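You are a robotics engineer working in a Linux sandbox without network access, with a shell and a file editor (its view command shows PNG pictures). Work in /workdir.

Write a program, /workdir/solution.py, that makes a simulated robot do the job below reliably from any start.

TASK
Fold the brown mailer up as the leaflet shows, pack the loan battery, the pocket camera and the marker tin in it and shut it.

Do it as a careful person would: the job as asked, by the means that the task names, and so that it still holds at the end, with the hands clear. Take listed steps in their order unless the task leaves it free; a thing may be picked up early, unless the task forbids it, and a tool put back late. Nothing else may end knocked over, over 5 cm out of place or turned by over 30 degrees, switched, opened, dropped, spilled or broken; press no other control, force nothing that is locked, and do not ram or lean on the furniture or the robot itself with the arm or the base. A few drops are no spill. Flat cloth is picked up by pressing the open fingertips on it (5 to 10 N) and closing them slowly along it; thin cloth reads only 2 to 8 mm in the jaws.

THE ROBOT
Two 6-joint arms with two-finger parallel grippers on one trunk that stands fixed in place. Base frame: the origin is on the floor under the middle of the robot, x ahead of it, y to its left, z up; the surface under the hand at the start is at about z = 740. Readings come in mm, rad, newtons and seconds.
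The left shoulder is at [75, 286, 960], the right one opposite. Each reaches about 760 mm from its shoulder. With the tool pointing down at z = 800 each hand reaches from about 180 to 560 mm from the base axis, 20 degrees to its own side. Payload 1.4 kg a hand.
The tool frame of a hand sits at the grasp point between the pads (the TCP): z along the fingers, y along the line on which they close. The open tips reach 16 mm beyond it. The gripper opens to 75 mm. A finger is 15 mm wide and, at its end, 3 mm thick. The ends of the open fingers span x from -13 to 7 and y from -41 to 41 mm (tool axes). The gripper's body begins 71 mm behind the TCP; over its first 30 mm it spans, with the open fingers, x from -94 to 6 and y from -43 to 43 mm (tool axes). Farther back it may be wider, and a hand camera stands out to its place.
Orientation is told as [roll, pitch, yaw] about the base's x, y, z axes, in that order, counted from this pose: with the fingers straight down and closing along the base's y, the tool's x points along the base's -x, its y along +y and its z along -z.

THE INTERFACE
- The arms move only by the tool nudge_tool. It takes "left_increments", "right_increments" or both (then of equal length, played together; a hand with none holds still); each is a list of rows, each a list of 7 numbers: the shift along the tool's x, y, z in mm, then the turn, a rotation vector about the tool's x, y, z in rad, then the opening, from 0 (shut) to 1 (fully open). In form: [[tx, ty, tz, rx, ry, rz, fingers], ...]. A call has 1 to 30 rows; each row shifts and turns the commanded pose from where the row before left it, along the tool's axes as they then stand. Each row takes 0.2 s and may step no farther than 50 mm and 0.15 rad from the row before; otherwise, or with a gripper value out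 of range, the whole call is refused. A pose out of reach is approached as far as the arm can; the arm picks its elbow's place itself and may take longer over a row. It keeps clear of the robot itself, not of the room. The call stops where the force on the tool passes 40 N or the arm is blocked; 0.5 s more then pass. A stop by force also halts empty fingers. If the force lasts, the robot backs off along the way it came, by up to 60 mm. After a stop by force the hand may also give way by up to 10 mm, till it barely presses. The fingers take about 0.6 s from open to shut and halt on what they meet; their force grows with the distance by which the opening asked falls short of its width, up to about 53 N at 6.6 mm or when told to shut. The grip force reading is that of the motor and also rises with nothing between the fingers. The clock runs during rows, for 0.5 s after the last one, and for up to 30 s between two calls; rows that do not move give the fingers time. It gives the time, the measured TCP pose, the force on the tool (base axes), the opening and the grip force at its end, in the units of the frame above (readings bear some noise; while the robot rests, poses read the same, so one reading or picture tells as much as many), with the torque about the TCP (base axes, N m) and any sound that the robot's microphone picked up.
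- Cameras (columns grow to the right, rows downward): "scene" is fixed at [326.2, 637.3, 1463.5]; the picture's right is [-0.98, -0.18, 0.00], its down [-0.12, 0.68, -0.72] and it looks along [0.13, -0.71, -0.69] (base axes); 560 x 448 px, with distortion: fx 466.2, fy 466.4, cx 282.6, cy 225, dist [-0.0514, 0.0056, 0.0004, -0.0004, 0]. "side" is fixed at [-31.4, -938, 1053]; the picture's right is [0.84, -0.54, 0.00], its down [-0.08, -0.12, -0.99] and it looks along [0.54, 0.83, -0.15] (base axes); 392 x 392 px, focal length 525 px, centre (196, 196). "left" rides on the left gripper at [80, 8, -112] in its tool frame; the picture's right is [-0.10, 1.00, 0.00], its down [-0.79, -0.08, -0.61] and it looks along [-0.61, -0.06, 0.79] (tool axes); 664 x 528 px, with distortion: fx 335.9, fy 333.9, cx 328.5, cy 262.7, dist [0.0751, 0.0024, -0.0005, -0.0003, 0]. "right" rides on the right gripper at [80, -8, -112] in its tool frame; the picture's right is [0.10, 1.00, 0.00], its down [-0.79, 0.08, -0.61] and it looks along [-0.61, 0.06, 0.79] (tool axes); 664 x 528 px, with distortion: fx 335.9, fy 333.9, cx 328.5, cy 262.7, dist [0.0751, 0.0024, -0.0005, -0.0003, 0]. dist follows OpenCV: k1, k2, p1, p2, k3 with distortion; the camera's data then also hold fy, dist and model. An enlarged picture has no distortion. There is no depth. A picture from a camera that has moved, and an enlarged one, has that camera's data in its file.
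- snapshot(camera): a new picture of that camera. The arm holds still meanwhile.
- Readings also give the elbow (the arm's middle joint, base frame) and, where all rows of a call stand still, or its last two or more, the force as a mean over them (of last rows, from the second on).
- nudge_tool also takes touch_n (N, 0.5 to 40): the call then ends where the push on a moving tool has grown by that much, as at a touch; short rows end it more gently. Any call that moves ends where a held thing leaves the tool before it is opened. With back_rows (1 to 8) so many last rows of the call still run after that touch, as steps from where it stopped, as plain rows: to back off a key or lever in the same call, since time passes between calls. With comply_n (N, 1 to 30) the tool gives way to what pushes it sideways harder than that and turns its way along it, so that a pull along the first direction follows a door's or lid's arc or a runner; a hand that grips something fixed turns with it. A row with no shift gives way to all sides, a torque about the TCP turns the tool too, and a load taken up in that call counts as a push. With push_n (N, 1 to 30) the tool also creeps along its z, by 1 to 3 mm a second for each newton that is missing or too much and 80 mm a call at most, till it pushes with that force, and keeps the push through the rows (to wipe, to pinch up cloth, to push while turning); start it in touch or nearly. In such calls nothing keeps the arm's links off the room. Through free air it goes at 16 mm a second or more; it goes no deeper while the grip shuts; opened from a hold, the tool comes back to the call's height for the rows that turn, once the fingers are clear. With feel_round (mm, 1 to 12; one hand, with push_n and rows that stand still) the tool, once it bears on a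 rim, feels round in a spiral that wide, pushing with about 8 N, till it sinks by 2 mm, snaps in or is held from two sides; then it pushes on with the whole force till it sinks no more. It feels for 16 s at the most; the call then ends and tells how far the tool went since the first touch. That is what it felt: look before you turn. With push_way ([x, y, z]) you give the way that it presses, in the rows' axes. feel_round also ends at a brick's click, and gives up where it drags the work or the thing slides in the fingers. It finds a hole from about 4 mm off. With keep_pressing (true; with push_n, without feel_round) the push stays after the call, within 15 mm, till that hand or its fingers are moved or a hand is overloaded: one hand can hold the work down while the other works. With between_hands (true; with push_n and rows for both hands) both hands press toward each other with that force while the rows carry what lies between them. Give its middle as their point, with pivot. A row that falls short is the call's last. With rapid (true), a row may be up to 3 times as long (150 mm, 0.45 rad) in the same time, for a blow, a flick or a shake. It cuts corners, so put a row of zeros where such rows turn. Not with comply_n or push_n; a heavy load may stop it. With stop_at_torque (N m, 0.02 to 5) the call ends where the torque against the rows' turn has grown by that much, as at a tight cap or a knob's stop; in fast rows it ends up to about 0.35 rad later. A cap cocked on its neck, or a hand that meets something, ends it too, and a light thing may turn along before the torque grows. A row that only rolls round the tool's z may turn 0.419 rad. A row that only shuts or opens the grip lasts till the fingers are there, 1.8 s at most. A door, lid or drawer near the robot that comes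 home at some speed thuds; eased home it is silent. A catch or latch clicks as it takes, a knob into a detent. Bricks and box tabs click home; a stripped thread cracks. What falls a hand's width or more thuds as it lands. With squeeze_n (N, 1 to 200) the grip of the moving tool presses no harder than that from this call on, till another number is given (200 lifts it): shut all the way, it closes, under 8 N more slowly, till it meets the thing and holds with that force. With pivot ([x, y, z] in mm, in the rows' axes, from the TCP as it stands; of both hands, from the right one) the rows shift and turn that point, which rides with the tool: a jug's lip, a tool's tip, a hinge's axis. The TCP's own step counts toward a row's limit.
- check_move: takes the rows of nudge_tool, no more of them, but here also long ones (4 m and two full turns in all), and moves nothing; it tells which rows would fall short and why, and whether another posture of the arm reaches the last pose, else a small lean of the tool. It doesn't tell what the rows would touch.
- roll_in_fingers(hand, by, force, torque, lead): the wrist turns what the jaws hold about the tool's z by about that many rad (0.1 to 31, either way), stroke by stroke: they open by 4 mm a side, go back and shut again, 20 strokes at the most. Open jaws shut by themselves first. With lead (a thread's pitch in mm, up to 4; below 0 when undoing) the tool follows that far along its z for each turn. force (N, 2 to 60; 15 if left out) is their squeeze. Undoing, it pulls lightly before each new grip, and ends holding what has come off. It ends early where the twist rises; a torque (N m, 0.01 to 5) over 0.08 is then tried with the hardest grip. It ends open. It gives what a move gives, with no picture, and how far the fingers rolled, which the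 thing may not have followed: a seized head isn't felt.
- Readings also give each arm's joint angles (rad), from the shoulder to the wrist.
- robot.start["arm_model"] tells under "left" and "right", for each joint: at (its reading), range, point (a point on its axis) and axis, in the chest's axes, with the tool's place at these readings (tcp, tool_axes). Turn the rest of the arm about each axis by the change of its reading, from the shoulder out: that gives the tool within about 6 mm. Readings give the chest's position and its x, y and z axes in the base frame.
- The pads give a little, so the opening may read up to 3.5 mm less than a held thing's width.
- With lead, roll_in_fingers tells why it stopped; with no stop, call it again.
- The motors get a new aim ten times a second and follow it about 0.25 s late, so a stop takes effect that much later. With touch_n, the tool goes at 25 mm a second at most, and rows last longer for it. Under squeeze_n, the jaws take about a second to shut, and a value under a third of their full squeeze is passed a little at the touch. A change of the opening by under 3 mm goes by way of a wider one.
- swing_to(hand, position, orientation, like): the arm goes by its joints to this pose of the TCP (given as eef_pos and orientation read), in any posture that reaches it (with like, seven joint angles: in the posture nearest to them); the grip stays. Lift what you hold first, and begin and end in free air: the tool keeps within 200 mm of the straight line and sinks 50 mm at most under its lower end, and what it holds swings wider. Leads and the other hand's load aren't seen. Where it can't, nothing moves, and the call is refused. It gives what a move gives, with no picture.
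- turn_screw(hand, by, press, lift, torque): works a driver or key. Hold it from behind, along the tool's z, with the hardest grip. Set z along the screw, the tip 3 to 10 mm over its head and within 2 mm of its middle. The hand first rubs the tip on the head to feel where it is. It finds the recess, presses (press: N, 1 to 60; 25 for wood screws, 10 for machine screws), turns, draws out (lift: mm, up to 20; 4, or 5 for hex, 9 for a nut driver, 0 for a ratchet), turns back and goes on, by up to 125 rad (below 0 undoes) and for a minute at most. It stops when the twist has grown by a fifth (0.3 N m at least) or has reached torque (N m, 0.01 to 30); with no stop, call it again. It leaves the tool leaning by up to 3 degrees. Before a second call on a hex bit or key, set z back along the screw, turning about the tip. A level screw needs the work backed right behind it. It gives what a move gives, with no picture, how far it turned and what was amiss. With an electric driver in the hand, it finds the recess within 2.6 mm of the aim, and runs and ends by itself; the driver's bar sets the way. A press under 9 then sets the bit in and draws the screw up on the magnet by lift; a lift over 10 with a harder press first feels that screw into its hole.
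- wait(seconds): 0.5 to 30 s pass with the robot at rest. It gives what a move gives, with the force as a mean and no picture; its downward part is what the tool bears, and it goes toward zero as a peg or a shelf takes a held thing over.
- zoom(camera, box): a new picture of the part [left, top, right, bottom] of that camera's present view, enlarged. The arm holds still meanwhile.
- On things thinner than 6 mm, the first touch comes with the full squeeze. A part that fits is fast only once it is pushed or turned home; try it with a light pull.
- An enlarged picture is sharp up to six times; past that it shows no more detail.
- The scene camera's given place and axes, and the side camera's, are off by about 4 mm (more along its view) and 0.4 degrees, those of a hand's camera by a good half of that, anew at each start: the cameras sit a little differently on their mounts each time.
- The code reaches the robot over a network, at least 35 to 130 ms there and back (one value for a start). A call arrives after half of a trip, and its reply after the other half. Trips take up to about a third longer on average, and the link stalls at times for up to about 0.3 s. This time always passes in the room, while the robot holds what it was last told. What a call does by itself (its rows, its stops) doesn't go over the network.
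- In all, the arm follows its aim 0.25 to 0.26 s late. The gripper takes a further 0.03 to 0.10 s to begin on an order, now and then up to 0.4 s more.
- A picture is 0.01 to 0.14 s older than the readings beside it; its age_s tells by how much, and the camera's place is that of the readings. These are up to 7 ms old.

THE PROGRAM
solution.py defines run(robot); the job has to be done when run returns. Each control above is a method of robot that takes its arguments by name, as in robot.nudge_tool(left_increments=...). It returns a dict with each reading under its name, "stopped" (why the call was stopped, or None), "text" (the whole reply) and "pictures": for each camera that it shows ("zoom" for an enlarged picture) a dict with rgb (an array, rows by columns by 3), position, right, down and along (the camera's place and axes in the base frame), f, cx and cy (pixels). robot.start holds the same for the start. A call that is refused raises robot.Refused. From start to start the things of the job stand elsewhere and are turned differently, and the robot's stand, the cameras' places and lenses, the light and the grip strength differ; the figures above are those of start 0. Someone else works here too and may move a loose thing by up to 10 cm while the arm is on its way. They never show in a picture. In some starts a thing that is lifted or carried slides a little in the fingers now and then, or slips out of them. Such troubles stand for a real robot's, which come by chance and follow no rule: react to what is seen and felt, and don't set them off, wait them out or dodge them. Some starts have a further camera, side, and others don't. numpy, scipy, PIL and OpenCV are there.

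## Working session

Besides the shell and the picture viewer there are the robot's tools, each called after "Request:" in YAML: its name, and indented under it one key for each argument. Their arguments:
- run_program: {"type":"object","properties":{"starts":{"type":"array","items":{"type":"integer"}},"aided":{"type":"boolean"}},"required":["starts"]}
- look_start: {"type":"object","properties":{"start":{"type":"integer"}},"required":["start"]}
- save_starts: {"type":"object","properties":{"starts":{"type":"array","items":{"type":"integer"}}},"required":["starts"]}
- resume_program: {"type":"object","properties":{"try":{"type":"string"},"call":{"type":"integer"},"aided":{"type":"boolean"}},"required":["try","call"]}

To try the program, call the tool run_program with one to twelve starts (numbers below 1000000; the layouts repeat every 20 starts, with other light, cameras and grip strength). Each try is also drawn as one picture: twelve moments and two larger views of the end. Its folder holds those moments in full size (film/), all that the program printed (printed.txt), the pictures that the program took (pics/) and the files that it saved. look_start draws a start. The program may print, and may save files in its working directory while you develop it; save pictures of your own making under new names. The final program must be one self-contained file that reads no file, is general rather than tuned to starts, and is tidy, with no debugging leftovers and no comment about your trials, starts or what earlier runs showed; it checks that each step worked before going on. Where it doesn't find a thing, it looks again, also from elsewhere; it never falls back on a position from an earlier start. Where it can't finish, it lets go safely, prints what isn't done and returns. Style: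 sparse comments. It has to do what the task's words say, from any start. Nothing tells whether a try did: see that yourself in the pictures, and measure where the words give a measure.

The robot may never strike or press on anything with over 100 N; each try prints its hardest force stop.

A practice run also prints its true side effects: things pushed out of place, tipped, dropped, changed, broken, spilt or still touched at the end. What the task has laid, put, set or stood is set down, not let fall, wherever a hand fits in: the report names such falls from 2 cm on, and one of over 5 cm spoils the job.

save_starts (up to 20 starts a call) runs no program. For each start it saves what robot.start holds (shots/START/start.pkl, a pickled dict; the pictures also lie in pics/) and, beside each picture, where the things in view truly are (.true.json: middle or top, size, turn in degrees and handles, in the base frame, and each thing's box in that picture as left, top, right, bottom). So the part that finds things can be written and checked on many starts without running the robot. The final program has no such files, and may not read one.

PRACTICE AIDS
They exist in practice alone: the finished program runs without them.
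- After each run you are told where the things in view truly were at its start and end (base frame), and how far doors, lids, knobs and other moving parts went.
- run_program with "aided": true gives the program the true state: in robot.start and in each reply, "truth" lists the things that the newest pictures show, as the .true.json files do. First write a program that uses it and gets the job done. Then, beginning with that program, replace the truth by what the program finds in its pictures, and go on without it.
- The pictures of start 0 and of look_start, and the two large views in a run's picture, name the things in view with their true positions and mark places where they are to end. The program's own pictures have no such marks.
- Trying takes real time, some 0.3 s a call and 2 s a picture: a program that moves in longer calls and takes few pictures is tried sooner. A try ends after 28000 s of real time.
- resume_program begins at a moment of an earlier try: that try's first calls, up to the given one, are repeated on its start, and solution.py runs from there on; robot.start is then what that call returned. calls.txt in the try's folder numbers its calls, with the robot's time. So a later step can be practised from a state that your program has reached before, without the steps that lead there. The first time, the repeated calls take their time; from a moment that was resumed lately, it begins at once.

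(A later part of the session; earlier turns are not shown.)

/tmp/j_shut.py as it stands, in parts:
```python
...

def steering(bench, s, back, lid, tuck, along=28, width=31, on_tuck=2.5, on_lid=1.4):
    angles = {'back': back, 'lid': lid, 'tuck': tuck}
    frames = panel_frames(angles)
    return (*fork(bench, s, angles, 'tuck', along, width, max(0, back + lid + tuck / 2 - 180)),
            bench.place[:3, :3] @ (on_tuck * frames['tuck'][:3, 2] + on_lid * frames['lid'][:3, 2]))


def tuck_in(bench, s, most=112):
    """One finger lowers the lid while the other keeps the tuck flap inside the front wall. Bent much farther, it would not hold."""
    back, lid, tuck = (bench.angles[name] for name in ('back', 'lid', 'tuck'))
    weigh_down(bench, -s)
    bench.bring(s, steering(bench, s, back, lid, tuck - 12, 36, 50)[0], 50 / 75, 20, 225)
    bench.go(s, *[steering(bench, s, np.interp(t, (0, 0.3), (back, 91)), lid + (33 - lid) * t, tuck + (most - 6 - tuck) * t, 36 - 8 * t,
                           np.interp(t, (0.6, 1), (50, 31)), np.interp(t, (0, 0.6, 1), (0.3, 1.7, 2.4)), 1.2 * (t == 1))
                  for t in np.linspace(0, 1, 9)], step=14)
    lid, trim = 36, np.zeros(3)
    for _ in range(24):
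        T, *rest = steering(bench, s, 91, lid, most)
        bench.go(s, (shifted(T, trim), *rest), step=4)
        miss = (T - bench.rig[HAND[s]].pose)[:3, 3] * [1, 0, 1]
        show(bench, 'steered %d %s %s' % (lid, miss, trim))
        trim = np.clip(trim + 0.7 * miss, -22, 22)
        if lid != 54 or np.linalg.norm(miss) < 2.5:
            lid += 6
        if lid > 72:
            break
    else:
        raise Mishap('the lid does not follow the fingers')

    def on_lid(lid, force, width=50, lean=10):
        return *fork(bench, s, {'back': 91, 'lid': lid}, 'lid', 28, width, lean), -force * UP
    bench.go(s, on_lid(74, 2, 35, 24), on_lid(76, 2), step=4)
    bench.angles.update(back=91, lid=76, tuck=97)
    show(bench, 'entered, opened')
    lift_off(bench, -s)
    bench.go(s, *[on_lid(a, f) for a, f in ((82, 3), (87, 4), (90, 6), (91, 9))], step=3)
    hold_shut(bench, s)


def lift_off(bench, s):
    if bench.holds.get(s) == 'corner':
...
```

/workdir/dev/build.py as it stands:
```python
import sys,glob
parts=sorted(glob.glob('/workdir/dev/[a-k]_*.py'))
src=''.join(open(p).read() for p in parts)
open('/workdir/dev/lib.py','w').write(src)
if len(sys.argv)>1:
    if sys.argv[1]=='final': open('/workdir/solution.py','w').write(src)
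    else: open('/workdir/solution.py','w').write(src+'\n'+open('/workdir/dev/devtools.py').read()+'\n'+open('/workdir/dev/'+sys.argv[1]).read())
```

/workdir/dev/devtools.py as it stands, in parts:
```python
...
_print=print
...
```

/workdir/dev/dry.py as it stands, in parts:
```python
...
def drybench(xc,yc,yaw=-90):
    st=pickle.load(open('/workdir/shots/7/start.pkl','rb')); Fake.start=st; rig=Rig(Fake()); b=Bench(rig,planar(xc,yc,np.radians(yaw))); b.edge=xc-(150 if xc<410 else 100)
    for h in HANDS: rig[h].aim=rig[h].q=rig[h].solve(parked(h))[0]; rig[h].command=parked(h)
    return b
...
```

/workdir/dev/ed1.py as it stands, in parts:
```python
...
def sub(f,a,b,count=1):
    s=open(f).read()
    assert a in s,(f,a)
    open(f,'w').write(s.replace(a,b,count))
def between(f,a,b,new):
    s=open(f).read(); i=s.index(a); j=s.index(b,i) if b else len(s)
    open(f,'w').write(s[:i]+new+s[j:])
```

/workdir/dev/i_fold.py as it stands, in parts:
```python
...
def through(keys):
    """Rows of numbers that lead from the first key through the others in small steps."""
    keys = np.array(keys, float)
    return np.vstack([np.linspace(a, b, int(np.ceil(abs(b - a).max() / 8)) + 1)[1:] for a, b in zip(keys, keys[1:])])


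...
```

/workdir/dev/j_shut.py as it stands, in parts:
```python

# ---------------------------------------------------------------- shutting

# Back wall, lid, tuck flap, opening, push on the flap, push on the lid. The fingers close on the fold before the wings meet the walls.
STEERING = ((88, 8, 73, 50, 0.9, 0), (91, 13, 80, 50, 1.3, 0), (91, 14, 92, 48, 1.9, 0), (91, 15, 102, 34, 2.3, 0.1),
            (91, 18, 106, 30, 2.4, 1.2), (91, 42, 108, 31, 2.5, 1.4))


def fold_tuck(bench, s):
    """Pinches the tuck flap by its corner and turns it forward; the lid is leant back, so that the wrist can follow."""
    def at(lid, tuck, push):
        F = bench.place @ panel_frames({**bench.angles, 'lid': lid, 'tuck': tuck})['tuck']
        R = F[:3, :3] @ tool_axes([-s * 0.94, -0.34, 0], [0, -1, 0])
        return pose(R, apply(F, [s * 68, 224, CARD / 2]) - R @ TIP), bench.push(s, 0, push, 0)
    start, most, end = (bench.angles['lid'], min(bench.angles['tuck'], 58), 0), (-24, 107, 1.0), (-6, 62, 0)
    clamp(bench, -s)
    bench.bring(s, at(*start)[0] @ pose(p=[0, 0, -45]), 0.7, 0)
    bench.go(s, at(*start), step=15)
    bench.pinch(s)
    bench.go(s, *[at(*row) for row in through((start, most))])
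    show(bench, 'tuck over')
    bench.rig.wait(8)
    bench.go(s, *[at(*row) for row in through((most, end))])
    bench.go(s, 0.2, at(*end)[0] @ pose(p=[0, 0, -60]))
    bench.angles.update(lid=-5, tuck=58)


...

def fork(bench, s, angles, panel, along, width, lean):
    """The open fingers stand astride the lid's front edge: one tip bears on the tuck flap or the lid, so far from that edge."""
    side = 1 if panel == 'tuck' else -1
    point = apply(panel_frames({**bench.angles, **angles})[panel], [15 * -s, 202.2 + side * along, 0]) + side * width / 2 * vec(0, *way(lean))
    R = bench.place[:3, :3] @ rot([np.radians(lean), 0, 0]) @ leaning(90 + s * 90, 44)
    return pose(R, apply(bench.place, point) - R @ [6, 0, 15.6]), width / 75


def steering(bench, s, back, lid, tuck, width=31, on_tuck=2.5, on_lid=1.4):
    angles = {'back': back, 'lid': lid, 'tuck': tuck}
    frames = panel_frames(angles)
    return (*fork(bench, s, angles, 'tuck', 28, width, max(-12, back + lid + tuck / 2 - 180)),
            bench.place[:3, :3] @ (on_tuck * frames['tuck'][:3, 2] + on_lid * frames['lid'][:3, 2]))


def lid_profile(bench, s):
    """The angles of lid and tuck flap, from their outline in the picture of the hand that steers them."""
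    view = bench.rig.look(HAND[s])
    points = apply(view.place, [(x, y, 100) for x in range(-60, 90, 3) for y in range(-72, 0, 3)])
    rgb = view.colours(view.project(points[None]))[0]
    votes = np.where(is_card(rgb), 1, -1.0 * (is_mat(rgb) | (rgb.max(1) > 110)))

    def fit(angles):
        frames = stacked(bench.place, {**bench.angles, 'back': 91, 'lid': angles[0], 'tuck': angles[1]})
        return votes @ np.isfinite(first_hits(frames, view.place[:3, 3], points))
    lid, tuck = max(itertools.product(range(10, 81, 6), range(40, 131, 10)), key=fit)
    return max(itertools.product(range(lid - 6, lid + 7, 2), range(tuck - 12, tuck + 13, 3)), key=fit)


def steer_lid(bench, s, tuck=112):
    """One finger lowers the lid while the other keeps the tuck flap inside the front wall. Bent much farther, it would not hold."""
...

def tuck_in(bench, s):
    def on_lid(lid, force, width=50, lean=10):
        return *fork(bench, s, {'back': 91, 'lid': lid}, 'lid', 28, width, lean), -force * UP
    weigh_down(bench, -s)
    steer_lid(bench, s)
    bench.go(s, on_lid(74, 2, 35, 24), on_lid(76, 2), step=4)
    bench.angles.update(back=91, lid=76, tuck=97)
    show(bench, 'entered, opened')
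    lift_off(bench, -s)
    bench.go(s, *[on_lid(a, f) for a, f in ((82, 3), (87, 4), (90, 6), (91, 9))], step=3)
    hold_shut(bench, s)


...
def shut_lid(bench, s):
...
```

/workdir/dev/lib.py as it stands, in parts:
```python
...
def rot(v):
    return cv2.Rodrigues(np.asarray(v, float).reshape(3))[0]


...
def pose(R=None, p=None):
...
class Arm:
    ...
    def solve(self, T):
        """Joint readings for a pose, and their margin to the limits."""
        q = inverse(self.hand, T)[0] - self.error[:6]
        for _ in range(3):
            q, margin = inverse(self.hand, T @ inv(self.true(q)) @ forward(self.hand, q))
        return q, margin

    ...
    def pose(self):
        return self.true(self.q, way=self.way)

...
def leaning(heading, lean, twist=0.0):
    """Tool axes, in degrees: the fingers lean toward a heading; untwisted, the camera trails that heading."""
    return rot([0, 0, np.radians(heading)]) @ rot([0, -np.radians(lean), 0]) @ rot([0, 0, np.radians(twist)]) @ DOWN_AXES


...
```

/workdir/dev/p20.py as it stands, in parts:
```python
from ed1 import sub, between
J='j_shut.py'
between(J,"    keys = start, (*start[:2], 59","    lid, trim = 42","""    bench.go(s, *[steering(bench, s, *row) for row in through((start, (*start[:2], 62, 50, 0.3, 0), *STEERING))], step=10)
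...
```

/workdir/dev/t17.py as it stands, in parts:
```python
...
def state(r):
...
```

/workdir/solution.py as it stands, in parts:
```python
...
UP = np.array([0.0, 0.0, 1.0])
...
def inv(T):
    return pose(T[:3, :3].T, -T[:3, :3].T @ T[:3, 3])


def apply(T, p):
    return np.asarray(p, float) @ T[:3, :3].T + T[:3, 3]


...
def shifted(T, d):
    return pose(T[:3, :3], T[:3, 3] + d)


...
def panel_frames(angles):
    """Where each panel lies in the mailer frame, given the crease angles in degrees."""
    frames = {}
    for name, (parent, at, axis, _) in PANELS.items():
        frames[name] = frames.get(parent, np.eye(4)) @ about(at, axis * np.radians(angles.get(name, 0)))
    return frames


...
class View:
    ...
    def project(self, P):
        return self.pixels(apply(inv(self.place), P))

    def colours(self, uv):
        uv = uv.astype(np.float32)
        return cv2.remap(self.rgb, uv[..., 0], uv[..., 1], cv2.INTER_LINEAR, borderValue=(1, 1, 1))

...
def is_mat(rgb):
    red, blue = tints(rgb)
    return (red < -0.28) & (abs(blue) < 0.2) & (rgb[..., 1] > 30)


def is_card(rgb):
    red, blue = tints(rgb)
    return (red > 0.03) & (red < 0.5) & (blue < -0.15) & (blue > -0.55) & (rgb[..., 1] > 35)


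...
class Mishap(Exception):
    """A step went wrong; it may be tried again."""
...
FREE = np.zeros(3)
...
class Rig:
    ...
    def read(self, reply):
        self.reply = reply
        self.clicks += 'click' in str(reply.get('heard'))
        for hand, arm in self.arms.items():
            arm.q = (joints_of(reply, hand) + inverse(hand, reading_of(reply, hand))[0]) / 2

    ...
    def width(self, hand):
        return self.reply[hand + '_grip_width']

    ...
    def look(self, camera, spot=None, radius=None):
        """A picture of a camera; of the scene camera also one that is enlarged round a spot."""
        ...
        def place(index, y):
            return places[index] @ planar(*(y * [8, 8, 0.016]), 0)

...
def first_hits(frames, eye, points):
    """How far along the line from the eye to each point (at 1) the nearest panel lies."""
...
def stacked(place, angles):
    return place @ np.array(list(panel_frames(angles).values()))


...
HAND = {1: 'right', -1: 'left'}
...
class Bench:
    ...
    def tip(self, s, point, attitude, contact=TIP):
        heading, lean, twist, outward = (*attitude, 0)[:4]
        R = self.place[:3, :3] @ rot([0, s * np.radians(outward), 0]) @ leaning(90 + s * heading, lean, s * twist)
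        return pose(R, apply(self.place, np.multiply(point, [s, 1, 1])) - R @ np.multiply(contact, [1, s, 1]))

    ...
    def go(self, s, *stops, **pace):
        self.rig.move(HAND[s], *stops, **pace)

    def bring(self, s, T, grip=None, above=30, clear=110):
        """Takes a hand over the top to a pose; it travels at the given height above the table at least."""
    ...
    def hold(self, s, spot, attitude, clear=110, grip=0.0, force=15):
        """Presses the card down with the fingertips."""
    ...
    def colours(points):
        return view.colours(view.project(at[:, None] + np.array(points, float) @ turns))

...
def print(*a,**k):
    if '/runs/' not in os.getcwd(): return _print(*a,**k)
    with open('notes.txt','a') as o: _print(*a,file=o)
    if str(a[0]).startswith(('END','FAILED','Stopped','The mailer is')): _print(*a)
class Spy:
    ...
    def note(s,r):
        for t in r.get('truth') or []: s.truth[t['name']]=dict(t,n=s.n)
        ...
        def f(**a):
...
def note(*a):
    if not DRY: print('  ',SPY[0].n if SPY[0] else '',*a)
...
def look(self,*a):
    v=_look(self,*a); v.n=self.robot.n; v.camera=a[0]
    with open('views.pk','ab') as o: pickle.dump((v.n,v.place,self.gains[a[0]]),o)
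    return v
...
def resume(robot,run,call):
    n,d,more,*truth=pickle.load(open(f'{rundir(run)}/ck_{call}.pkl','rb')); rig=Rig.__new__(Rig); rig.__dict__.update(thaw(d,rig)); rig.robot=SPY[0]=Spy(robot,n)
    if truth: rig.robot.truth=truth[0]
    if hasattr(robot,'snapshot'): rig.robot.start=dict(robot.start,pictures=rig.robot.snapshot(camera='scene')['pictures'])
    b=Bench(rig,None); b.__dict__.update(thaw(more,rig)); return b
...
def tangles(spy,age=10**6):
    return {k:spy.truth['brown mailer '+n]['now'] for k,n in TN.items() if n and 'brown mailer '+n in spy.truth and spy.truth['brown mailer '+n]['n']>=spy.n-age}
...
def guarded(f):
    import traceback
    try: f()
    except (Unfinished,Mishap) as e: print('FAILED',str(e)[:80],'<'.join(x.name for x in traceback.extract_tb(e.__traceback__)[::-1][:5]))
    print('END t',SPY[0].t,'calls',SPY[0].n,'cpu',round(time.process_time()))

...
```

```bash
cd /workdir/dev; grep -E "key|TRIAL|FAULT" ../runs/070_start32*/notes.txt; echo; grep -E "steered|FAULT|SHORT|settle|SEE" ../runs/071_start32*/notes.txt | cut -c1-200; cat b_model.py | sed -n 1,80p
```

```text
   599 TRIAL (0, 0) 84.48945279628744 -6.461776254644374
  606 key -6 62: B=84 lid=-4 tuck=61 along=25 off=3.0 miss=[-1.7 -0.6] w=50 prof=(4, 77)
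  608 key 4 74: B=84 lid=10 tuck=74 along=27 off=2.2 miss=[-0.5 -0.3] w=50 prof=(4, 77)
  610 key 14 80: B=90 lid=15 tuck=81 along=27 off=1.2 miss=[-1.5 -1. ] w=50 prof=(14, 80)
  612 key 26 85: B=92 lid=13 tuck=99 along=47 off=1.5 miss=[-1.8 -0.5] w=48 prof=(14, 97)
  614 key 36 91: B=92 lid=25 tuck=102 along=36 off=1.8 miss=[-8.2 -6.9] w=39 prof=(26, 100)
  616 key 40 99: B=92 lid=33 tuck=106 along=29 off=2.7 miss=[-6.7 -7.6] w=35 prof=(38, 100)
  618 key 42 108: B=92 lid=38 tuck=115 along=29 off=2.5 miss=[-3.2 -4. ] w=31 prof=(38, 110)
   654 TRIAL (0, 0) 83.69169662347741 -1.6338694053016871
  661 key 4 74: B=84 lid=13 tuck=69 along=21 off=1.6 miss=[-0.4  1.3] w=50 prof=(4, 70)
  663 key 26 85: B=92 lid=15 tuck=101 along=46 off=1.2 miss=[-1.3  2.3] w=48 prof=(16, 100)
  665 key 42 108: B=92 lid=38 tuck=115 along=28 off=0.5 miss=[-5.4 -4.1] w=31 prof=(32, 113)

  591 SEE F=88 B=84 lid=-6 t+=92 w+=93 fe-=90 be-=90 o-=90 t-=90 i-=91 w-=93 | moved -1,2,1 | err -1.0,-1.6,-0.0  0.2s t=1130 
  597 SEE tuck=60 fe+=89 o+=89 i+=87 | moved 1,2,0 | err -0.2,-1.9,-0.4  0.2s t=1136 
   600 FAULT (6, 0, 1)
   SHORT 601 right hand out of reach, approached as far as the arm can: row 16 (row 16: joint 4 at its end (1 is at the shoulder); short by 19.0 mm and 0.0 rad)
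   601 settle right True 22.5
   602 settle right True 22.3
   steered 42 [12.1 -0.   6.4] [0. 0. 0.] 31.7 (56, 90) {'lid': 57, 'tuck': 93}
   steered 48 [ 7.5 -0.   4.2] [8.4 0.  4.5] 31.9 (50, 100) {'lid': 61, 'tuck': 99}
  618 SEE lid=32 | moved -1,2,1 | err 0.1,-0.2,-0.9  0.3s t=1173 
  630 SEE lid=11 tuck=51 w+=90 i-=89 | moved -0,2,1 | err -0.1,-1.6,0.7 lid:-3 tuck:+9 w-:+4 0.2s t=1202 TRACKBAD
  644 SEE lid=-1 w+=93 | moved -1,4,1 | err -1.3,-1.6,-0.7 w-:+3 0.1s t=1237 
  650 SEE tuck=60 | moved 1,1,1 | err -0.8,-0.5,-0.7  0.1s t=1244 
   653 FAULT (-6, 4, 1)
   steered 42 [-0.9  0.   2.8] [0. 0. 0.] 30.4 (56, 103) {'lid': 57, 'tuck': 85}
   steered 48 [-1.3 -0.   0.9] [-0.6  0.   1.9] 30.4 (48, 103) {'lid': 60, 'tuck': 85}
  668 SEE lid=29 | moved 1,1,1 | err -1.0,0.0,-0.8  0.2s t=1276 
  680 SEE lid=4 tuck=51 w+=91 | moved -1,3,3 | err -0.2,-1.0,-0.6 tuck:+19 0.1s t=1304 TRACKBAD
  694 SEE lid=-2 w+=93 | moved -2,3,2 | err -0.8,-1.8,-0.8  0.1s t=1340 
  700 SEE tuck=60 | moved 1,2,1 | err -0.9,-1.8,-0.9  0.1s t=1346 
   703 FAULT (0, 0, 0)
   704 settle right False 6.9
   705 settle right False 7.0
   706 settle right False 7.0
   708 settle right False 6.5
   709 settle right False 6.5
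   710 settle right False 6.5
   steered 42 [-24.4  -0.  -21.3] [0. 0. 0.] 44.7 (12, 77) {'lid': 12, 'tuck': 76}
  724 SEE lid=4 | moved 1,-0,-0 | err -0.6,-1.0,-0.7 tuck:-4 w-:+3 0.2s t=1388 
  738 SEE  | moved -0,1,1 | err -1.0,-1.1,-0.3  0.1s t=1424 
  744 SEE tuck=58 | moved 1,1,0 | err -0.9,-0.9,-0.4  0.1s t=1430 
   747 FAULT (0, 0, 0)
   steered 42 [1.9 0.  4.5] [0. 0. 0.] 30.6 (66, 66) {'lid': 71, 'tuck': 61}
   steered 48 [-0.8  0.  -0.7] [1.3 0.  3.1] 30.6 (68, 66) {'lid': 73, 'tuck': 61}
  763 SEE lid=40 tuck=60 | moved -0,1,0 | err 0.2,-0.8,-0.7  0.2s t=1463 


# ---------------------------------------------------------------- the mailer
# Mailer frame: origin on the table under the middle of the base, u along the front wall, v toward the lid.
# A panel on the +u side is named with '+', its mirror image with '-'.

CARD = 1.6


def symmetric(half):
    return half + [(-u, v) for u, v in half[::-1]]


def make_panels():
    ear = [(93.4, 53.2), (136, 53.2), (140.5, 58), (140.5, 85), (116, 99.5), (93.4, 101)]
    middle = {
        'base': (None, (0, 51), (-1, 0), symmetric([(95.7, -51), (95.7, 51)])),
        'front': ('base', (0, -51), (-1, 0), symmetric([(5, -93), (9, -96.5), (10.5, -102.7), (93.4, -102.7), (93.4, -51)])),
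        'back': ('base', (0, 51), (1, 0), symmetric([(93.4, 51), (93.4, 102.8)])),
        'lid': ('back', (0, 102.8), (1, 0), symmetric([(87.4, 102.8), (87.4, 202.2)])),
        'tuck': ('lid', (0, 202.2), (1, 0), symmetric([(83.3, 202.2), (83.3, 231), (81, 239), (74, 246.5), (65, 248.9)]))}
    sides = {
        'front ear': ('front', 93.4, [(u, -v) for u, v in ear[::-1]]),
        'back ear': ('back', 93.4, ear),
        'outer': ('base', 95.7, [(95.7, -51.6), (147.7, -51.6), (147.7, 51.6), (95.7, 51.6)]),
        'top': ('outer', 147.7, [(147.7, -48.7), (152.6, -48.5), (152.6, 48.5), (147.7, 48.7)]),
        'inner': ('top', 152.6, [(152.6, -48.5), (203.3, -45.4), (203.3, 45.4), (152.6, 48.5)]),
        'wing': ('lid', 87.4, [(87.4, 104), (96, 106), (107, 113), (116, 123), (124, 134), (131.4, 147), (131.4, 182),
                               (87.4, 197.6)])}
    panels = {name: (parent, vec(*at, CARD / 2), vec(*axis, 0), np.array(outline, float))
              for name, (parent, at, axis, outline) in middle.items()}
    for s, mark in ((1, '+'), (-1, '-')):
        for name, (parent, u, outline) in sides.items():
            panels[name + mark] = (parent + mark if parent in sides else parent, vec(s * u, 0, CARD / 2), vec(0, -s, 0),
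                                   (np.array(outline, float) * [s, 1])[::s])
    return panels


PANELS = make_panels()


def panel_frames(angles):
    """Where each panel lies in the mailer frame, given the crease angles in degrees."""
    frames = {}
    for name, (parent, at, axis, _) in PANELS.items():
        frames[name] = frames.get(parent, np.eye(4)) @ about(at, axis * np.radians(angles.get(name, 0)))
    return frames


def edge_samples(outline, step):
    points, normals = [], []
    for a, b in zip(outline, np.roll(outline, -1, 0)):
        length = np.linalg.norm(b - a)
        if length > 8:
            d = (b - a) / length
            n = max(1, int((length - 5) / step))
            for t in 2.5 + (np.arange(n) + 0.5) / n * (length - 5):
                points.append([*(a + d * t), 0])
                normals.append([d[1], -d[0], 0])
    return np.array(points), np.array(normals)


def inside(outline, p):
    a, b = outline[:, None], np.roll(outline, -1, 0)[:, None]
    rise = b[..., 1] - a[..., 1]
    cross = a[..., 0] + (p[:, 1] - a[..., 1]) * (b[..., 0] - a[..., 0]) / np.where(rise == 0, 1e-9, rise)
    return (((a[..., 1] > p[:, 1]) != (b[..., 1] > p[:, 1])) & (p[:, 0] < cross)).sum(0) % 2 == 1


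def blank_rim():
    parts = [edge_samples(panel[3], 5) for panel in PANELS.values()]
    points, normals = (np.vstack(x) for x in zip(*parts))
    free = ~np.any([inside(panel[3], points + k * normals) for panel in PANELS.values() for k in (1, 6)], 0)
    return points[free] + [0, 0, CARD], normals[free]


RIM, RIM_NORMALS = blank_rim()
```

```bash
cd /workdir/dev; cat ed1.py; cat > p21.py <<'EOF'
from ed1 import sub, between
s=open('j_shut.py').read()
a=s.index("# Back wall, lid, tuck flap, opening"); b=s.index("def fold_tuck")
s=s[:a]+s[b:]
a=s.index("def steering("); b=s.index("def tuck_in(")
s=s[:a]+'''def steering(bench, s, back, lid, tuck, along=28, width=31, on_tuck=2.5, on_lid=1.4):
    angles = {'back': back, 'lid': lid, 'tuck': tuck}
    frames = panel_frames(angles)
    return (*fork(bench, s, angles, 'tuck', along, width, max(0, back + lid + tuck / 2 - 180)),
            bench.place[:3, :3] @ (on_tuck * frames['tuck'][:3, 2] + on_lid * frames['lid'][:3, 2]))


def lid_profile(bench, s, lids=range(10, 81, 6)):
    """The angles of lid and tuck flap, from their outline in the picture of the hand that steers them."""
    view = bench.rig.look(HAND[s])
    points = apply(view.place, [(x, y, 100) for x in range(-60, 90, 3) for y in range(-72, 0, 3)])
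    rgb = view.colours(view.project(points[None]))[0]
    votes = np.where(is_card(rgb), 1, -1.0 * (is_mat(rgb) | (rgb.max(1) > 110)))

    def fit(angles):
        frames = stacked(bench.place, {**bench.angles, 'back': 91, 'lid': angles[0], 'tuck': angles[1]})
        return votes @ np.isfinite(first_hits(frames, view.place[:3, 3], points))
    lid, tuck = max(itertools.product(lids, range(40, 131, 10)), key=fit)
    return max(itertools.product(range(lid - 6, lid + 7, 2), range(tuck - 12, tuck + 13, 3)), key=fit)


def catch_fold(bench, s):
    """One finger bends the tuck flap down and keeps to its middle while the lid gives way; then the other closes in behind the lid."""
    back, lid = bench.angles['back'], bench.angles['lid']
    bench.bring(s, steering(bench, s, back, lid, 44, 32, 50)[0], 50 / 75, 20, 225)
    bench.go(s, *[steering(bench, s, back, lid + ahead, tuck, 32, 50, push, 0)
                  for ahead, tuck, push in ((0, 60, 0.1), (7, 66, 0.4), (14, 73, 0.8))], step=6)
    lid, seen = lid_profile(bench, s, range(-8, 41, 6))
    show(bench, 'bent %d %d' % (lid, seen))
    extra = np.clip(0.3 * (73 - seen), -5, 5)
    for tuck, push in ((82, 1.2), (92, 1.7), (103, 2.1)):
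        bench.go(s, steering(bench, s, 91, lid + np.clip(14 - lid, 0, 4), tuck + extra, 31, 50, push, 0), step=4)
        lid, seen = lid_profile(bench, s, range(-8, 41, 6))
        show(bench, 'bent %d %d %.1f' % (lid, seen, extra))
        extra = np.clip(extra + 0.6 * (tuck - seen), -14, 14)
    if seen < 85:
        return False
    bench.go(s, *[steering(bench, s, 91, lid, 105 + extra, 30, width, 2.3, 0) for width in (44, 39, 35, 33)])
    show(bench, 'bent, closed')
    keys = (lid, 105 + extra, 30, 33, 2.3, 0), (lid + 3, 106 + extra, 29, 31, 2.4, 1.2), (42, 108 + extra / 2, 28, 31, 2.5, 1.4)
    bench.go(s, *[steering(bench, s, 91, *row) for row in through(keys)], step=8)
    return True


def lower_lid(bench, s):
    """One finger lowers the lid while the other keeps the tuck flap inside the front wall. Bent much farther, it would not hold."""
    rig, hand = bench.rig, HAND[s]
    lid, trim = 42, np.zeros(3)
    for _ in range(11):
        T, *rest = steering(bench, s, 91, lid, 112)
        bench.go(s, (shifted(T, trim), *rest), step=4)
        miss = (T - rig[hand].pose)[:3, 3] * [1, 0, 1]
        show(bench, 'steered %d %s %s %.1f' % (lid, miss, trim, rig.width(hand)))
        if rig.width(hand) > 36 or np.linalg.norm(miss) > 17 or lid == 48 and sum(lid_profile(bench, s)) < 138:
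            break
        trim = np.clip(trim + 0.7 * miss, -16, 16)
        if lid == 72:
            return True
        if lid != 54 or np.linalg.norm(miss) < 2.5:
            lid += 6
    return False


'''+s[b:]
s=s.replace('''    steer_lid(bench, s)
    bench.go(s, on_lid(74''','''    if not (catch_fold(bench, s) and lower_lid(bench, s)):
        now = bench.rig[HAND[s]].pose
        bench.go(s, (now, FREE), 0.9, shifted(now, 100 * UP), step=10)
        bench.angles['lid'] = 20
        raise Mishap('the lid does not follow the fingers')
    bench.go(s, on_lid(74''')
s=s.replace("shutting\n\n\n\ndef","shutting\n\ndef").replace("shutting\n\n\ndef","shutting\n\ndef")
open('j_shut.py','w').write(s)
EOF
python3 p21.py; grep -n -A4 "def through" i_fold.py; head -8 j_shut.py
cat > x13.py <<'EOF'
FAULTS=[(6,0,1),(-6,4,1),(5,5,1),(0,0,0)]
_catch=catch_fold; _lower=lower_lid; _show=show
def where(b,s,tag):
    rig=b.rig; spy=rig.robot
    if 'closed' in tag or 'steered' in tag: rig.look(HAND[s])
    a=tangles(spy); w=rig.width(HAND[s])
    F=KEEP[0]@panel_frames({**b.angles,**{k:a[k] for k in('back','lid','tuck')}})['tuck']
    tips=[apply(inv(F)@rig[HAND[s]].pose,[6,y*w/2,15.6]) for y in(1,-1)]; tip=max(tips,key=lambda p:p[1])
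    miss=(rig[HAND[s]].target-rig[HAND[s]].pose)[:3,3]
    print(f"  {spy.n} {tag}: B={a['back']:.0f} lid={a['lid']:.0f} tuck={a['tuck']:.0f} along={tip[1]-202.2:.0f} off={-tip[2]:.1f} miss={miss[[0,2]]} w={w:.0f}")
KEEP=[None]
def run(robot):
    b=resume(robot,'67s32',576); s=-b.lead; state={'n':-1}
    global show,catch_fold,lower_lid
    def show(b,tag,cam='scene'):
        if tag.startswith(('steered','bent')): where(b,s,tag)
        elif tag in('pressed','released'): _show(b,tag,cam)
        if tag.startswith('steered 42') and FAULTS[state['n']][2]: b.rig.reply[HAND[s]+'_grip_width']=40
    def catch_fold(b,s):
        state['n']+=1; f=FAULTS[state['n']]; KEEP[0]=keep=b.place; note('FAULT',f); b.place=shifted(keep,[f[0],0,f[1]])
        try: return _catch(b,s)
        finally: b.place=keep
    guarded(lambda:shut_lid(b,s))
EOF
python3 build.py x13.py; python3 -c "import ast;ast.parse(open('/workdir/solution.py').read())"; cat t35.py | head -30
```

```text
import re
def sub(f,a,b,count=1):
    s=open(f).read()
    assert a in s,(f,a)
    open(f,'w').write(s.replace(a,b,count))
def between(f,a,b,new):
    s=open(f).read(); i=s.index(a); j=s.index(b,i) if b else len(s)
    open(f,'w').write(s[:i]+new+s[j:])
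129:def through(keys):
130-    """Rows of numbers that lead from the first key through the others in small steps."""
131-    keys = np.array(keys, float)
132-    return np.vstack([np.linspace(a, b, int(np.ceil(abs(b - a).max() / 8)) + 1)[1:] for a, b in zip(keys, keys[1:])])
133-


# ---------------------------------------------------------------- shutting

def fold_tuck(bench, s):
    """Pinches the tuck flap by its corner and turns it forward; the lid is leant back, so that the wrist can follow."""
    def at(lid, tuck, push):
        F = bench.place @ panel_frames({**bench.angles, 'lid': lid, 'tuck': tuck})['tuck']
import sys; __name__='x'; exec(open('/workdir/dev/dry.py').read())
lid_profile=lambda b,s:(50,110); lid_gap=lambda b:0
for xc,sd in ((380,1),(435,-1)):
    _print('---',xc,sd); b=drybench(xc,0); LIM=3
    for s in HAND: locked(b,s)
    b.angles.update({'front':88,'back':84,'wing+':94,'wing-':94,'lid':-5,'tuck':60}); b.inspect()
    weigh_down(b,-sd); steer_lid(b,sd)
```

```bash
cd /workdir/dev; sed -i 's/lid_profile=lambda b,s:(50,110)/lid_profile=lambda b,s,*a:(10,90) if a else (50,110)/; s/steer_lid(b,sd)/catch_fold(b,sd); lower_lid(b,sd)/' t35.py; python3 t35.py 2>&1 | tail -20
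```

```text
--- 380 1
9 catch_fold 1 r:tuck=-1(finger@0)
10 catch_fold 2 r:tuck=-1(finger@1)
12 catch_fold 9 r:tuck=-1(finger@0)
--- 435 -1
24 bring<catch_fold 14 l:reach=-1(@12)
28 catch_fold 1 l:tuck=-1(finger@0)
29 catch_fold 2 l:tuck=-1(finger@1)
31 catch_fold 9 l:tuck=-1(finger@0)
```

Request:
resume_program:
  try: "067_start32"
  call: 576
  aided: true

```text
start 32: the program ran to its end; ended at 1464 s after 206 calls; force stops 0; side effects: none; picture: runs/072_start32/film.png
truly, at the start (base frame, mm): brown mailer middle [433.0, -34.0, 741.0], turned -125.0 degrees; loan battery middle [438.0, 325.0, 753.0], turned -45.0 degrees; brown mailer inside top [436.0, -36.0, 742.0], turned -125.0 degrees; pocket camera middle [564.0, -205.0, 756.0], turned -114.0 degrees; marker tin middle [681.0, -236.0, 752.0], turned 157.0 degrees; brown mailer front wall middle [369.0, 10.0, 741.0], turned to -0.0 degrees (shut 90.0, open 0.0); brown mailer left front ear middle [436.0, 104.0, 741.0], turned to -0.0 degrees (shut 90.0, open 0.0); brown mailer left outer wall middle [502.0, 67.0, 741.0], turned to -0.0 degrees (shut 90.0, open 0.0); marker block middle [409.0, -495.0, 752.0], turned 82.0 degrees; brown mailer right front ear middle [305.0, -86.0, 741.0], turned to 0.0 degrees (shut 90.0, open 0.0); brown mailer left wall top middle [518.0, 90.0, 741.0], turned to -0.0 degrees (shut 90.0, open 0.0); brown mailer left inner wall middle [534.0, 113.0, 741.0], turned to -0.0 degrees (shut 90.0, open 0.0); marker block middle [409.0, -595.0, 752.0], turned 6.0 degrees; brown mailer right outer wall middle [363.0, -134.0, 741.0], turned to 0.0 degrees (shut 90.0, open 0.0); marker block middle [464.0, -395.0, 752.0], turned 96.0 degrees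; brown mailer left back ear middle [560.0, 19.0, 741.0], turned to 0.0 degrees (shut 90.0, open 0.0)
truly, at the end (base frame, mm): brown mailer middle [421.0, 9.0, 741.0], turned -85.0 degrees; loan battery middle [421.0, 62.0, 755.0], turned -178.0 degrees; brown mailer inside top [425.0, 9.0, 742.0], turned -85.0 degrees; pocket camera middle [417.0, -59.0, 756.0], turned -91.0 degrees; marker tin middle [428.0, 5.0, 754.0], turned 170.0 degrees; brown mailer left lid wing middle [437.0, 97.0, 841.0], turned to 93.2 degrees (shut 90.0, open 0.0); brown mailer right lid wing middle [451.0, -78.0, 841.0], turned to 84.7 degrees (shut 90.0, open 0.0); brown mailer tuck flap middle [433.0, 10.0, 896.0], turned to 69.7 degrees (shut 90.0, open 0.0); brown mailer left wall top middle [413.0, 102.0, 793.0], turned to 90.5 degrees (shut 90.0, open 0.0); brown mailer right wall top middle [428.0, -84.0, 793.0], turned to 91.4 degrees (shut 90.0, open 0.0); brown mailer left front ear middle [383.0, 100.0, 766.0], turned to 89.4 degrees (shut 90.0, open 0.0); brown mailer right front ear middle [399.0, -87.0, 766.0], turned to 89.4 degrees (shut 90.0, open 0.0); brown mailer left outer wall middle [413.0, 105.0, 767.0], turned to 89.5 degrees (shut 90.0, open 0.0); brown mailer lid middle [463.0, 12.0, 842.0], turned to 7.1 degrees (shut 90.0, open 0.0); brown mailer left inner wall middle [413.0, 100.0, 768.0], turned to 88.7 degrees (shut 90.0, open 0.0); brown mailer right outer wall middle [429.0, -87.0, 767.0], turned to 89.5 degrees (shut 90.0, open 0.0)
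truly, parts that move: brown mailer front wall turns from 90 (shut) to 0 (open) degrees: -0 at the start, -0 to 88.4 on the way, 87.6 at the end; brown mailer left front ear turns from 90 (shut) to 0 (open) degrees: -0 at the start, -0 to 89.5 on the way, 89.4 at the end; brown mailer left outer wall turns from 90 (shut) to 0 (open) degrees: -0 at the start, -0 to 89.9 on the way, 89.5 at the end; brown mailer right front ear turns from 90 (shut) to 0 (open) degrees: 0 at the start, 0 to 89.4 on the way, 89.4 at the end; brown mailer left wall top turns from 90 (shut) to 0 (open) degrees: -0 at the start, -0 to 91.3 on the way, 90.5 at the end; brown mailer left inner wall turns from 90 (shut) to 0 (open) degrees: -0 at the start, -0 to 91.2 on the way, 88.7 at the end; brown mailer right outer wall turns from 90 (shut) to 0 (open) degrees: 0 at the start, 0 to 89.5 on the way, 89.5 at the end; brown mailer left back ear turns from 90 (shut) to 0 (open) degrees: 0 at the start, 0 to 89.5 on the way, 89.5 at the end
FAILED could not tuck the flap in shut_lid<<lambda><guarded
END t 1463.5 calls 782 cpu 7
```

```bash
cd /workdir/dev; grep -E "steered|bent|FAULT|SHORT|settle|SEE|While" ../runs/072_start32*/notes.txt | cut -c1-200
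```

```text
  591 SEE F=88 B=84 lid=-6 t+=92 w+=93 fe-=90 be-=89 o-=90 t-=90 i-=91 w-=93 | moved -1,1,1 | err -0.2,-1.5,-0.3  0.1s t=1130 
  597 SEE tuck=60 fe+=89 o+=89 i+=87 | moved 0,2,0 | err -0.0,-0.4,-0.4  0.1s t=1136 
   600 FAULT (6, 0, 1)
  604 bent -2 77: B=84 lid=6 tuck=77 along=30 off=1.6 miss=[-1.  -0.4] w=50
  606 bent 2 83 -1.2: B=84 lid=9 tuck=83 along=30 off=1.7 miss=[-1.   0.3] w=50
  608 bent 6 93 -1.8: B=85 lid=11 tuck=94 along=30 off=1.1 miss=[-1.6  0.3] w=50
  610 bent -2 64 -2.4: B=85 lid=2 tuck=61 along=33 off=-41.3 miss=[-1.6  5.2] w=50
While trying to tuck the flap in: the lid does not follow the fingers
  617 SEE lid=2 | moved 0,0,0 | err 0.2,-0.5,-0.4  0.2s t=1165 
  631 SEE lid=-4 | moved -1,2,1 | err -0.7,-1.7,-0.6  0.1s t=1200 
  637 SEE  | moved 1,2,1 | err -0.1,-0.4,-0.5  0.1s t=1206 
   640 FAULT (-6, 4, 1)
  644 bent -8 90: B=84 lid=6 tuck=80 along=45 off=2.1 miss=[-0.4  0.6] w=50
  646 bent -10 90 -5.0: B=84 lid=5 tuck=80 along=45 off=1.5 miss=[4.4 2.6] w=50
  648 bent -10 97 -9.8: B=84 lid=4 tuck=84 along=45 off=1.1 miss=[6.5 4.2] w=50
  650 bent -10 103 -12.8: B=84 lid=4 tuck=93 along=44 off=1.1 miss=[5.7 6.4] w=50
  652 bent, closed: B=84 lid=4 tuck=92 along=33 off=1.2 miss=[3.9 6. ] w=33
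  655 steered 42 [7.8 0.  5.5] [0. 0. 0.] 30.8: B=89 lid=56 tuck=92 along=18 off=-0.8 miss=[7.8 5.5] w=31
While trying to tuck the flap in: the lid does not follow the fingers
  663 SEE lid=29 | moved 0,0,1 | err -0.3,-0.2,-0.7 tuck:-5 0.2s t=1243 
  675 SEE lid=-1 w+=87 | moved -2,3,2 | err 0.5,-1.5,-0.0  0.1s t=1271 
  689 SEE lid=-3 | moved -0,3,1 | err -0.9,-2.3,-0.2  0.1s t=1306 
  695 SEE  | moved 1,2,0 | err -0.6,-1.2,-0.2  0.1s t=1312 
   698 FAULT (5, 5, 1)
  702 bent 6 70: B=84 lid=15 tuck=63 along=23 off=2.5 miss=[0.8 2.5] w=50
  704 bent 14 77 0.9: B=84 lid=23 tuck=70 along=22 off=1.7 miss=[-0.8  2.5] w=50
  706 bent 18 90 3.9: B=84 lid=26 tuck=84 along=22 off=1.1 miss=[-1.   0.7] w=50
  708 bent 8 110 5.1: B=84 lid=15 tuck=106 along=44 off=0.9 miss=[-2.2 -0.5] w=50
  710 bent, closed: B=84 lid=13 tuck=106 along=32 off=0.9 miss=[-1.6  4.4] w=33
  713 steered 42 [-0.5  0.  -0.8] [0. 0. 0.] 30.8: B=86 lid=51 tuck=103 along=23 off=-0.1 miss=[-0.5 -0.8] w=31
While trying to tuck the flap in: the lid does not follow the fingers
  721 SEE lid=22 | moved 1,1,0 | err -0.8,-0.7,-0.3  0.3s t=1351 
  733 SEE lid=1 w+=85 i-=89 | moved -1,3,2 | err 0.1,-1.5,-0.6  0.2s t=1378 
  747 SEE lid=-2 | moved -0,2,1 | err -0.7,-1.4,-0.0  0.1s t=1414 
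  753 SEE  | moved 1,1,0 | err -0.5,-1.0,0.0  0.1s t=1420 
   756 FAULT (0, 0, 0)
   SHORT 757 right hand out of reach, approached as far as the arm can: row 13 (row 13: the arm can't take that pose from this posture; short by 4.0 mm and 0.017 rad)
   757 settle right True 30.3
   758 settle right True 30.5
  763 bent 14 67: B=84 lid=22 tuck=65 along=17 off=1.9 miss=[1.7 4.7] w=50
  765 bent 28 73 1.8: B=84 lid=34 tuck=69 along=16 off=1.1 miss=[0.6 5.4] w=50
  767 bent 18 107 7.2: B=84 lid=28 tuck=104 along=46 off=1.5 miss=[-2.5  1.7] w=50
  769 bent 8 103 -1.8: B=84 lid=19 tuck=101 along=50 off=-5.5 miss=[0.4 7.7] w=50
  771 bent, closed: B=91 lid=-2 tuck=118 along=51 off=-4.5 miss=[-7.  14.1] w=42
  774 steered 42 [-22.9  -0.  -14.1] [0. 0. 0.] 42.0: B=92 lid=13 tuck=119 along=52 off=-3.5 miss=[-22.9 -14.1] w=42
While trying to tuck the flap in: the lid does not follow the fingers
  782 SEE lid=7 tuck=70 | moved 0,-1,-0 | err -0.5,-1.3,-0.9  0.2s t=1464 
```

```bash
cd /workdir/dev; cat > p22.py <<'EOF'
from ed1 import sub, between
f='j_shut.py'
between(f,"def fork(","def lid_profile(",'''def fork(bench, s, angles, panel, along, width, lean):
    """The open fingers stand astride the lid's front edge: one tip bears on the tuck flap or the lid, so far from that edge.
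    They lean forward with the arm, and back by a twist of the wrist."""
    side = 1 if panel == 'tuck' else -1
    point = apply(panel_frames({**bench.angles, **angles})[panel], [20 * -s, 202.2 + side * along, 0])
    twist = np.degrees(np.arctan(1.44 * np.tan(np.radians(min(lean, 0)))))
    R = bench.place[:3, :3] @ rot([np.radians(max(lean, 0)), 0, 0]) @ leaning(90 + s * 90, 44, s * twist)
    return pose(R, apply(bench.place, point) - R @ [6, s * side * width / 2, 15.6]), width / 75


def steering(bench, s, back, lid, tuck, along=28, width=31, on_tuck=2.5, on_lid=1.4):
    angles = {'back': back, 'lid': lid, 'tuck': tuck}
    frames = panel_frames(angles)
    return (*fork(bench, s, angles, 'tuck', along, width, max(-42, back + lid + tuck / 6 - 142.5)),
            bench.place[:3, :3] @ (on_tuck * frames['tuck'][:3, 2] + on_lid * frames['lid'][:3, 2]))


''')
between(f,"def catch_fold(","def lower_lid(",'''def catch_fold(bench, s):
    """Slides the fingers over the fold of the tuck flap and closes them on it; one drives the lid on while the other bends the flap."""
    back, lid = bench.angles['back'], bench.angles['lid']
    first = steering(bench, s, back, lid, 36, 32, 66)[0]
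    bench.bring(s, shifted(first, bench.push(s, 125, 0, 0)), 66 / 75, 0, 130)
    bench.go(s, first, step=15)
    keys = ((back, lid, 36, 32, 66, 0, 0), (back, lid + 4, 68, 32, 56, 0.4, 0), (back + 1, lid + 13, 73, 31, 44, 0.7, 0.2),
            (91, max(14, lid + 13), 78, 31, 44, 1.0, 0.7), (91, 30, 90, 32, 40, 1.6, 1.2), (91, 42, 108, 28, 31, 2.5, 1.4))
    for pair in zip(keys, keys[1:]):
        bench.go(s, *[steering(bench, s, *row) for row in through(pair)], step=8)
        show(bench, 'bent %d %d' % pair[1][1:3])


''')
sub(f,"def lid_profile(bench, s, lids=range(10, 81, 6)):","def lid_profile(bench, s):")
sub(f,"itertools.product(lids,","itertools.product(range(10, 81, 6),")
sub(f,"    if not (catch_fold(bench, s) and lower_lid(bench, s)):","    catch_fold(bench, s)\n    if not lower_lid(bench, s):")
EOF
python3 p22.py; python3 build.py; cat > t37.py <<'EOF'
import sys; __name__='x'; exec(open('/workdir/dev/dry.py').read())
for xc,sd in ((380,1),(435,1),(380,-1),(435,-1)):
    b=drybench(xc,0); b.angles.update({'front':88,'back':84,'wing+':94,'wing-':94,'lid':-5,'tuck':60}); back,lid=84,-5
    keys = ((back, lid, 36, 32, 66, 0, 0), (back, lid + 4, 68, 32, 56, 0.4, 0), (back + 1, lid + 13, 73, 31, 44, 0.7, 0.2),
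            (91, max(14, lid + 13), 78, 31, 44, 1.0, 0.7), (91, 30, 90, 32, 40, 1.6, 1.2), (91, 42, 108, 28, 31, 2.5, 1.4),(91,72,112,28,31,2.5,1.4))
    arm=b.rig[HAND[sd]]; T=shifted(steering(b,sd,*keys[0])[0],b.push(sd,125,0,0)); _print(xc,sd,'side',arm.solve(T))
    for k in keys:
        T=steering(b,sd,*k)[0]; F=panel_frames({**b.angles,'back':k[0],'lid':k[1],'tuck':k[2]})
        tips=[apply(inv(b.place)@T,[6,y*k[4]/2,15.6]) for y in (sd,-sd)]
        _print('  ',k[:3],'margin %.2f'%arm.solve(T)[1],'front',apply(inv(F['tuck']),tips[0])-[0,202.2,0],'rear',apply(inv(F['lid']),tips[1])-[0,202.2,0])
EOF
python3 t37.py
```

```text
380 1 side (array([ 0.2,  0.7,  1.3,  1. ,  0.8, -0.4]), np.float64(0.5129586753003756))
   (84, -5, 36) margin 0.47 front [-20.  32.   0.] rear [ 17.6  -1.6 -27.5]
   (84, -1, 68) margin 0.71 front [-20.  32.  -0.] rear [ 11.9 -13.7  -7.5]
   (85, 8, 73) margin 0.87 front [-20.  31.   0.] rear [  3.4 -14.3   1.8]
   (91, 14, 78) margin 0.90 front [-20.  31.   0.] rear [ -2.6 -18.5  -0.2]
   (91, 30, 90) margin 0.93 front [-20.  32.   0.] rear [-15.3 -23.4   1.3]
   (91, 42, 108) margin 0.99 front [-20.  28.   0.] rear [-20.  -25.5   2.1]
   (91, 72, 112) margin 0.52 front [-20.  28.  -0.] rear [-20.  -27.    1.3]
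435 1 side (array([ 0.1,  1. ,  0.7,  1.3,  0.8, -0.5]), np.float64(0.12155507050424945))
   (84, -5, 36) margin -0.03 front [-20.  32.   0.] rear [ 17.6  -1.6 -27.5]
   (84, -1, 68) margin 0.21 front [-20.  32.  -0.] rear [ 11.9 -13.7  -7.5]
   (85, 8, 73) margin 0.43 front [-20.  31.   0.] rear [  3.4 -14.3   1.8]
   (91, 14, 78) margin 0.71 front [-20.  31.   0.] rear [ -2.6 -18.5  -0.2]
   (91, 30, 90) margin 0.90 front [-20.  32.   0.] rear [-15.3 -23.4   1.3]
   (91, 42, 108) margin 1.00 front [-20.  28.   0.] rear [-20.  -25.5   2.1]
   (91, 72, 112) margin 0.69 front [-20.  28.  -0.] rear [-20.  -27.    1.3]
380 -1 side (array([ 0.2,  0.7,  1.3,  1. ,  0.8, -0.4]), np.float64(0.5129586753003765))
   (84, -5, 36) margin 0.47 front [20. 32.  0.] rear [-17.6  -1.6 -27.5]
   (84, -1, 68) margin 0.71 front [20. 32. -0.] rear [-11.9 -13.7  -7.5]
   (85, 8, 73) margin 0.87 front [20. 31.  0.] rear [ -3.4 -14.3   1.8]
   (91, 14, 78) margin 0.90 front [20. 31.  0.] rear [  2.6 -18.5  -0.2]
   (91, 30, 90) margin 0.93 front [20. 32.  0.] rear [ 15.3 -23.4   1.3]
   (91, 42, 108) margin 0.99 front [20. 28.  0.] rear [ 20.  -25.5   2.1]
   (91, 72, 112) margin 0.52 front [20. 28. -0.] rear [ 20.  -27.    1.3]
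435 -1 side (array([ 0.1,  1. ,  0.7,  1.3,  0.8, -0.5]), np.float64(0.12155507050425114))
   (84, -5, 36) margin -0.03 front [20. 32.  0.] rear [-17.6  -1.6 -27.5]
   (84, -1, 68) margin 0.21 front [20. 32. -0.] rear [-11.9 -13.7  -7.5]
   (85, 8, 73) margin 0.43 front [20. 31.  0.] rear [ -3.4 -14.3   1.8]
   (91, 14, 78) margin 0.71 front [20. 31.  0.] rear [  2.6 -18.5  -0.2]
   (91, 30, 90) margin 0.90 front [20. 32.  0.] rear [ 15.3 -23.4   1.3]
   (91, 42, 108) margin 1.00 front [20. 28.  0.] rear [ 20.  -25.5   2.1]
   (91, 72, 112) margin 0.69 front [20. 28. -0.] rear [ 20.  -27.    1.3]
```

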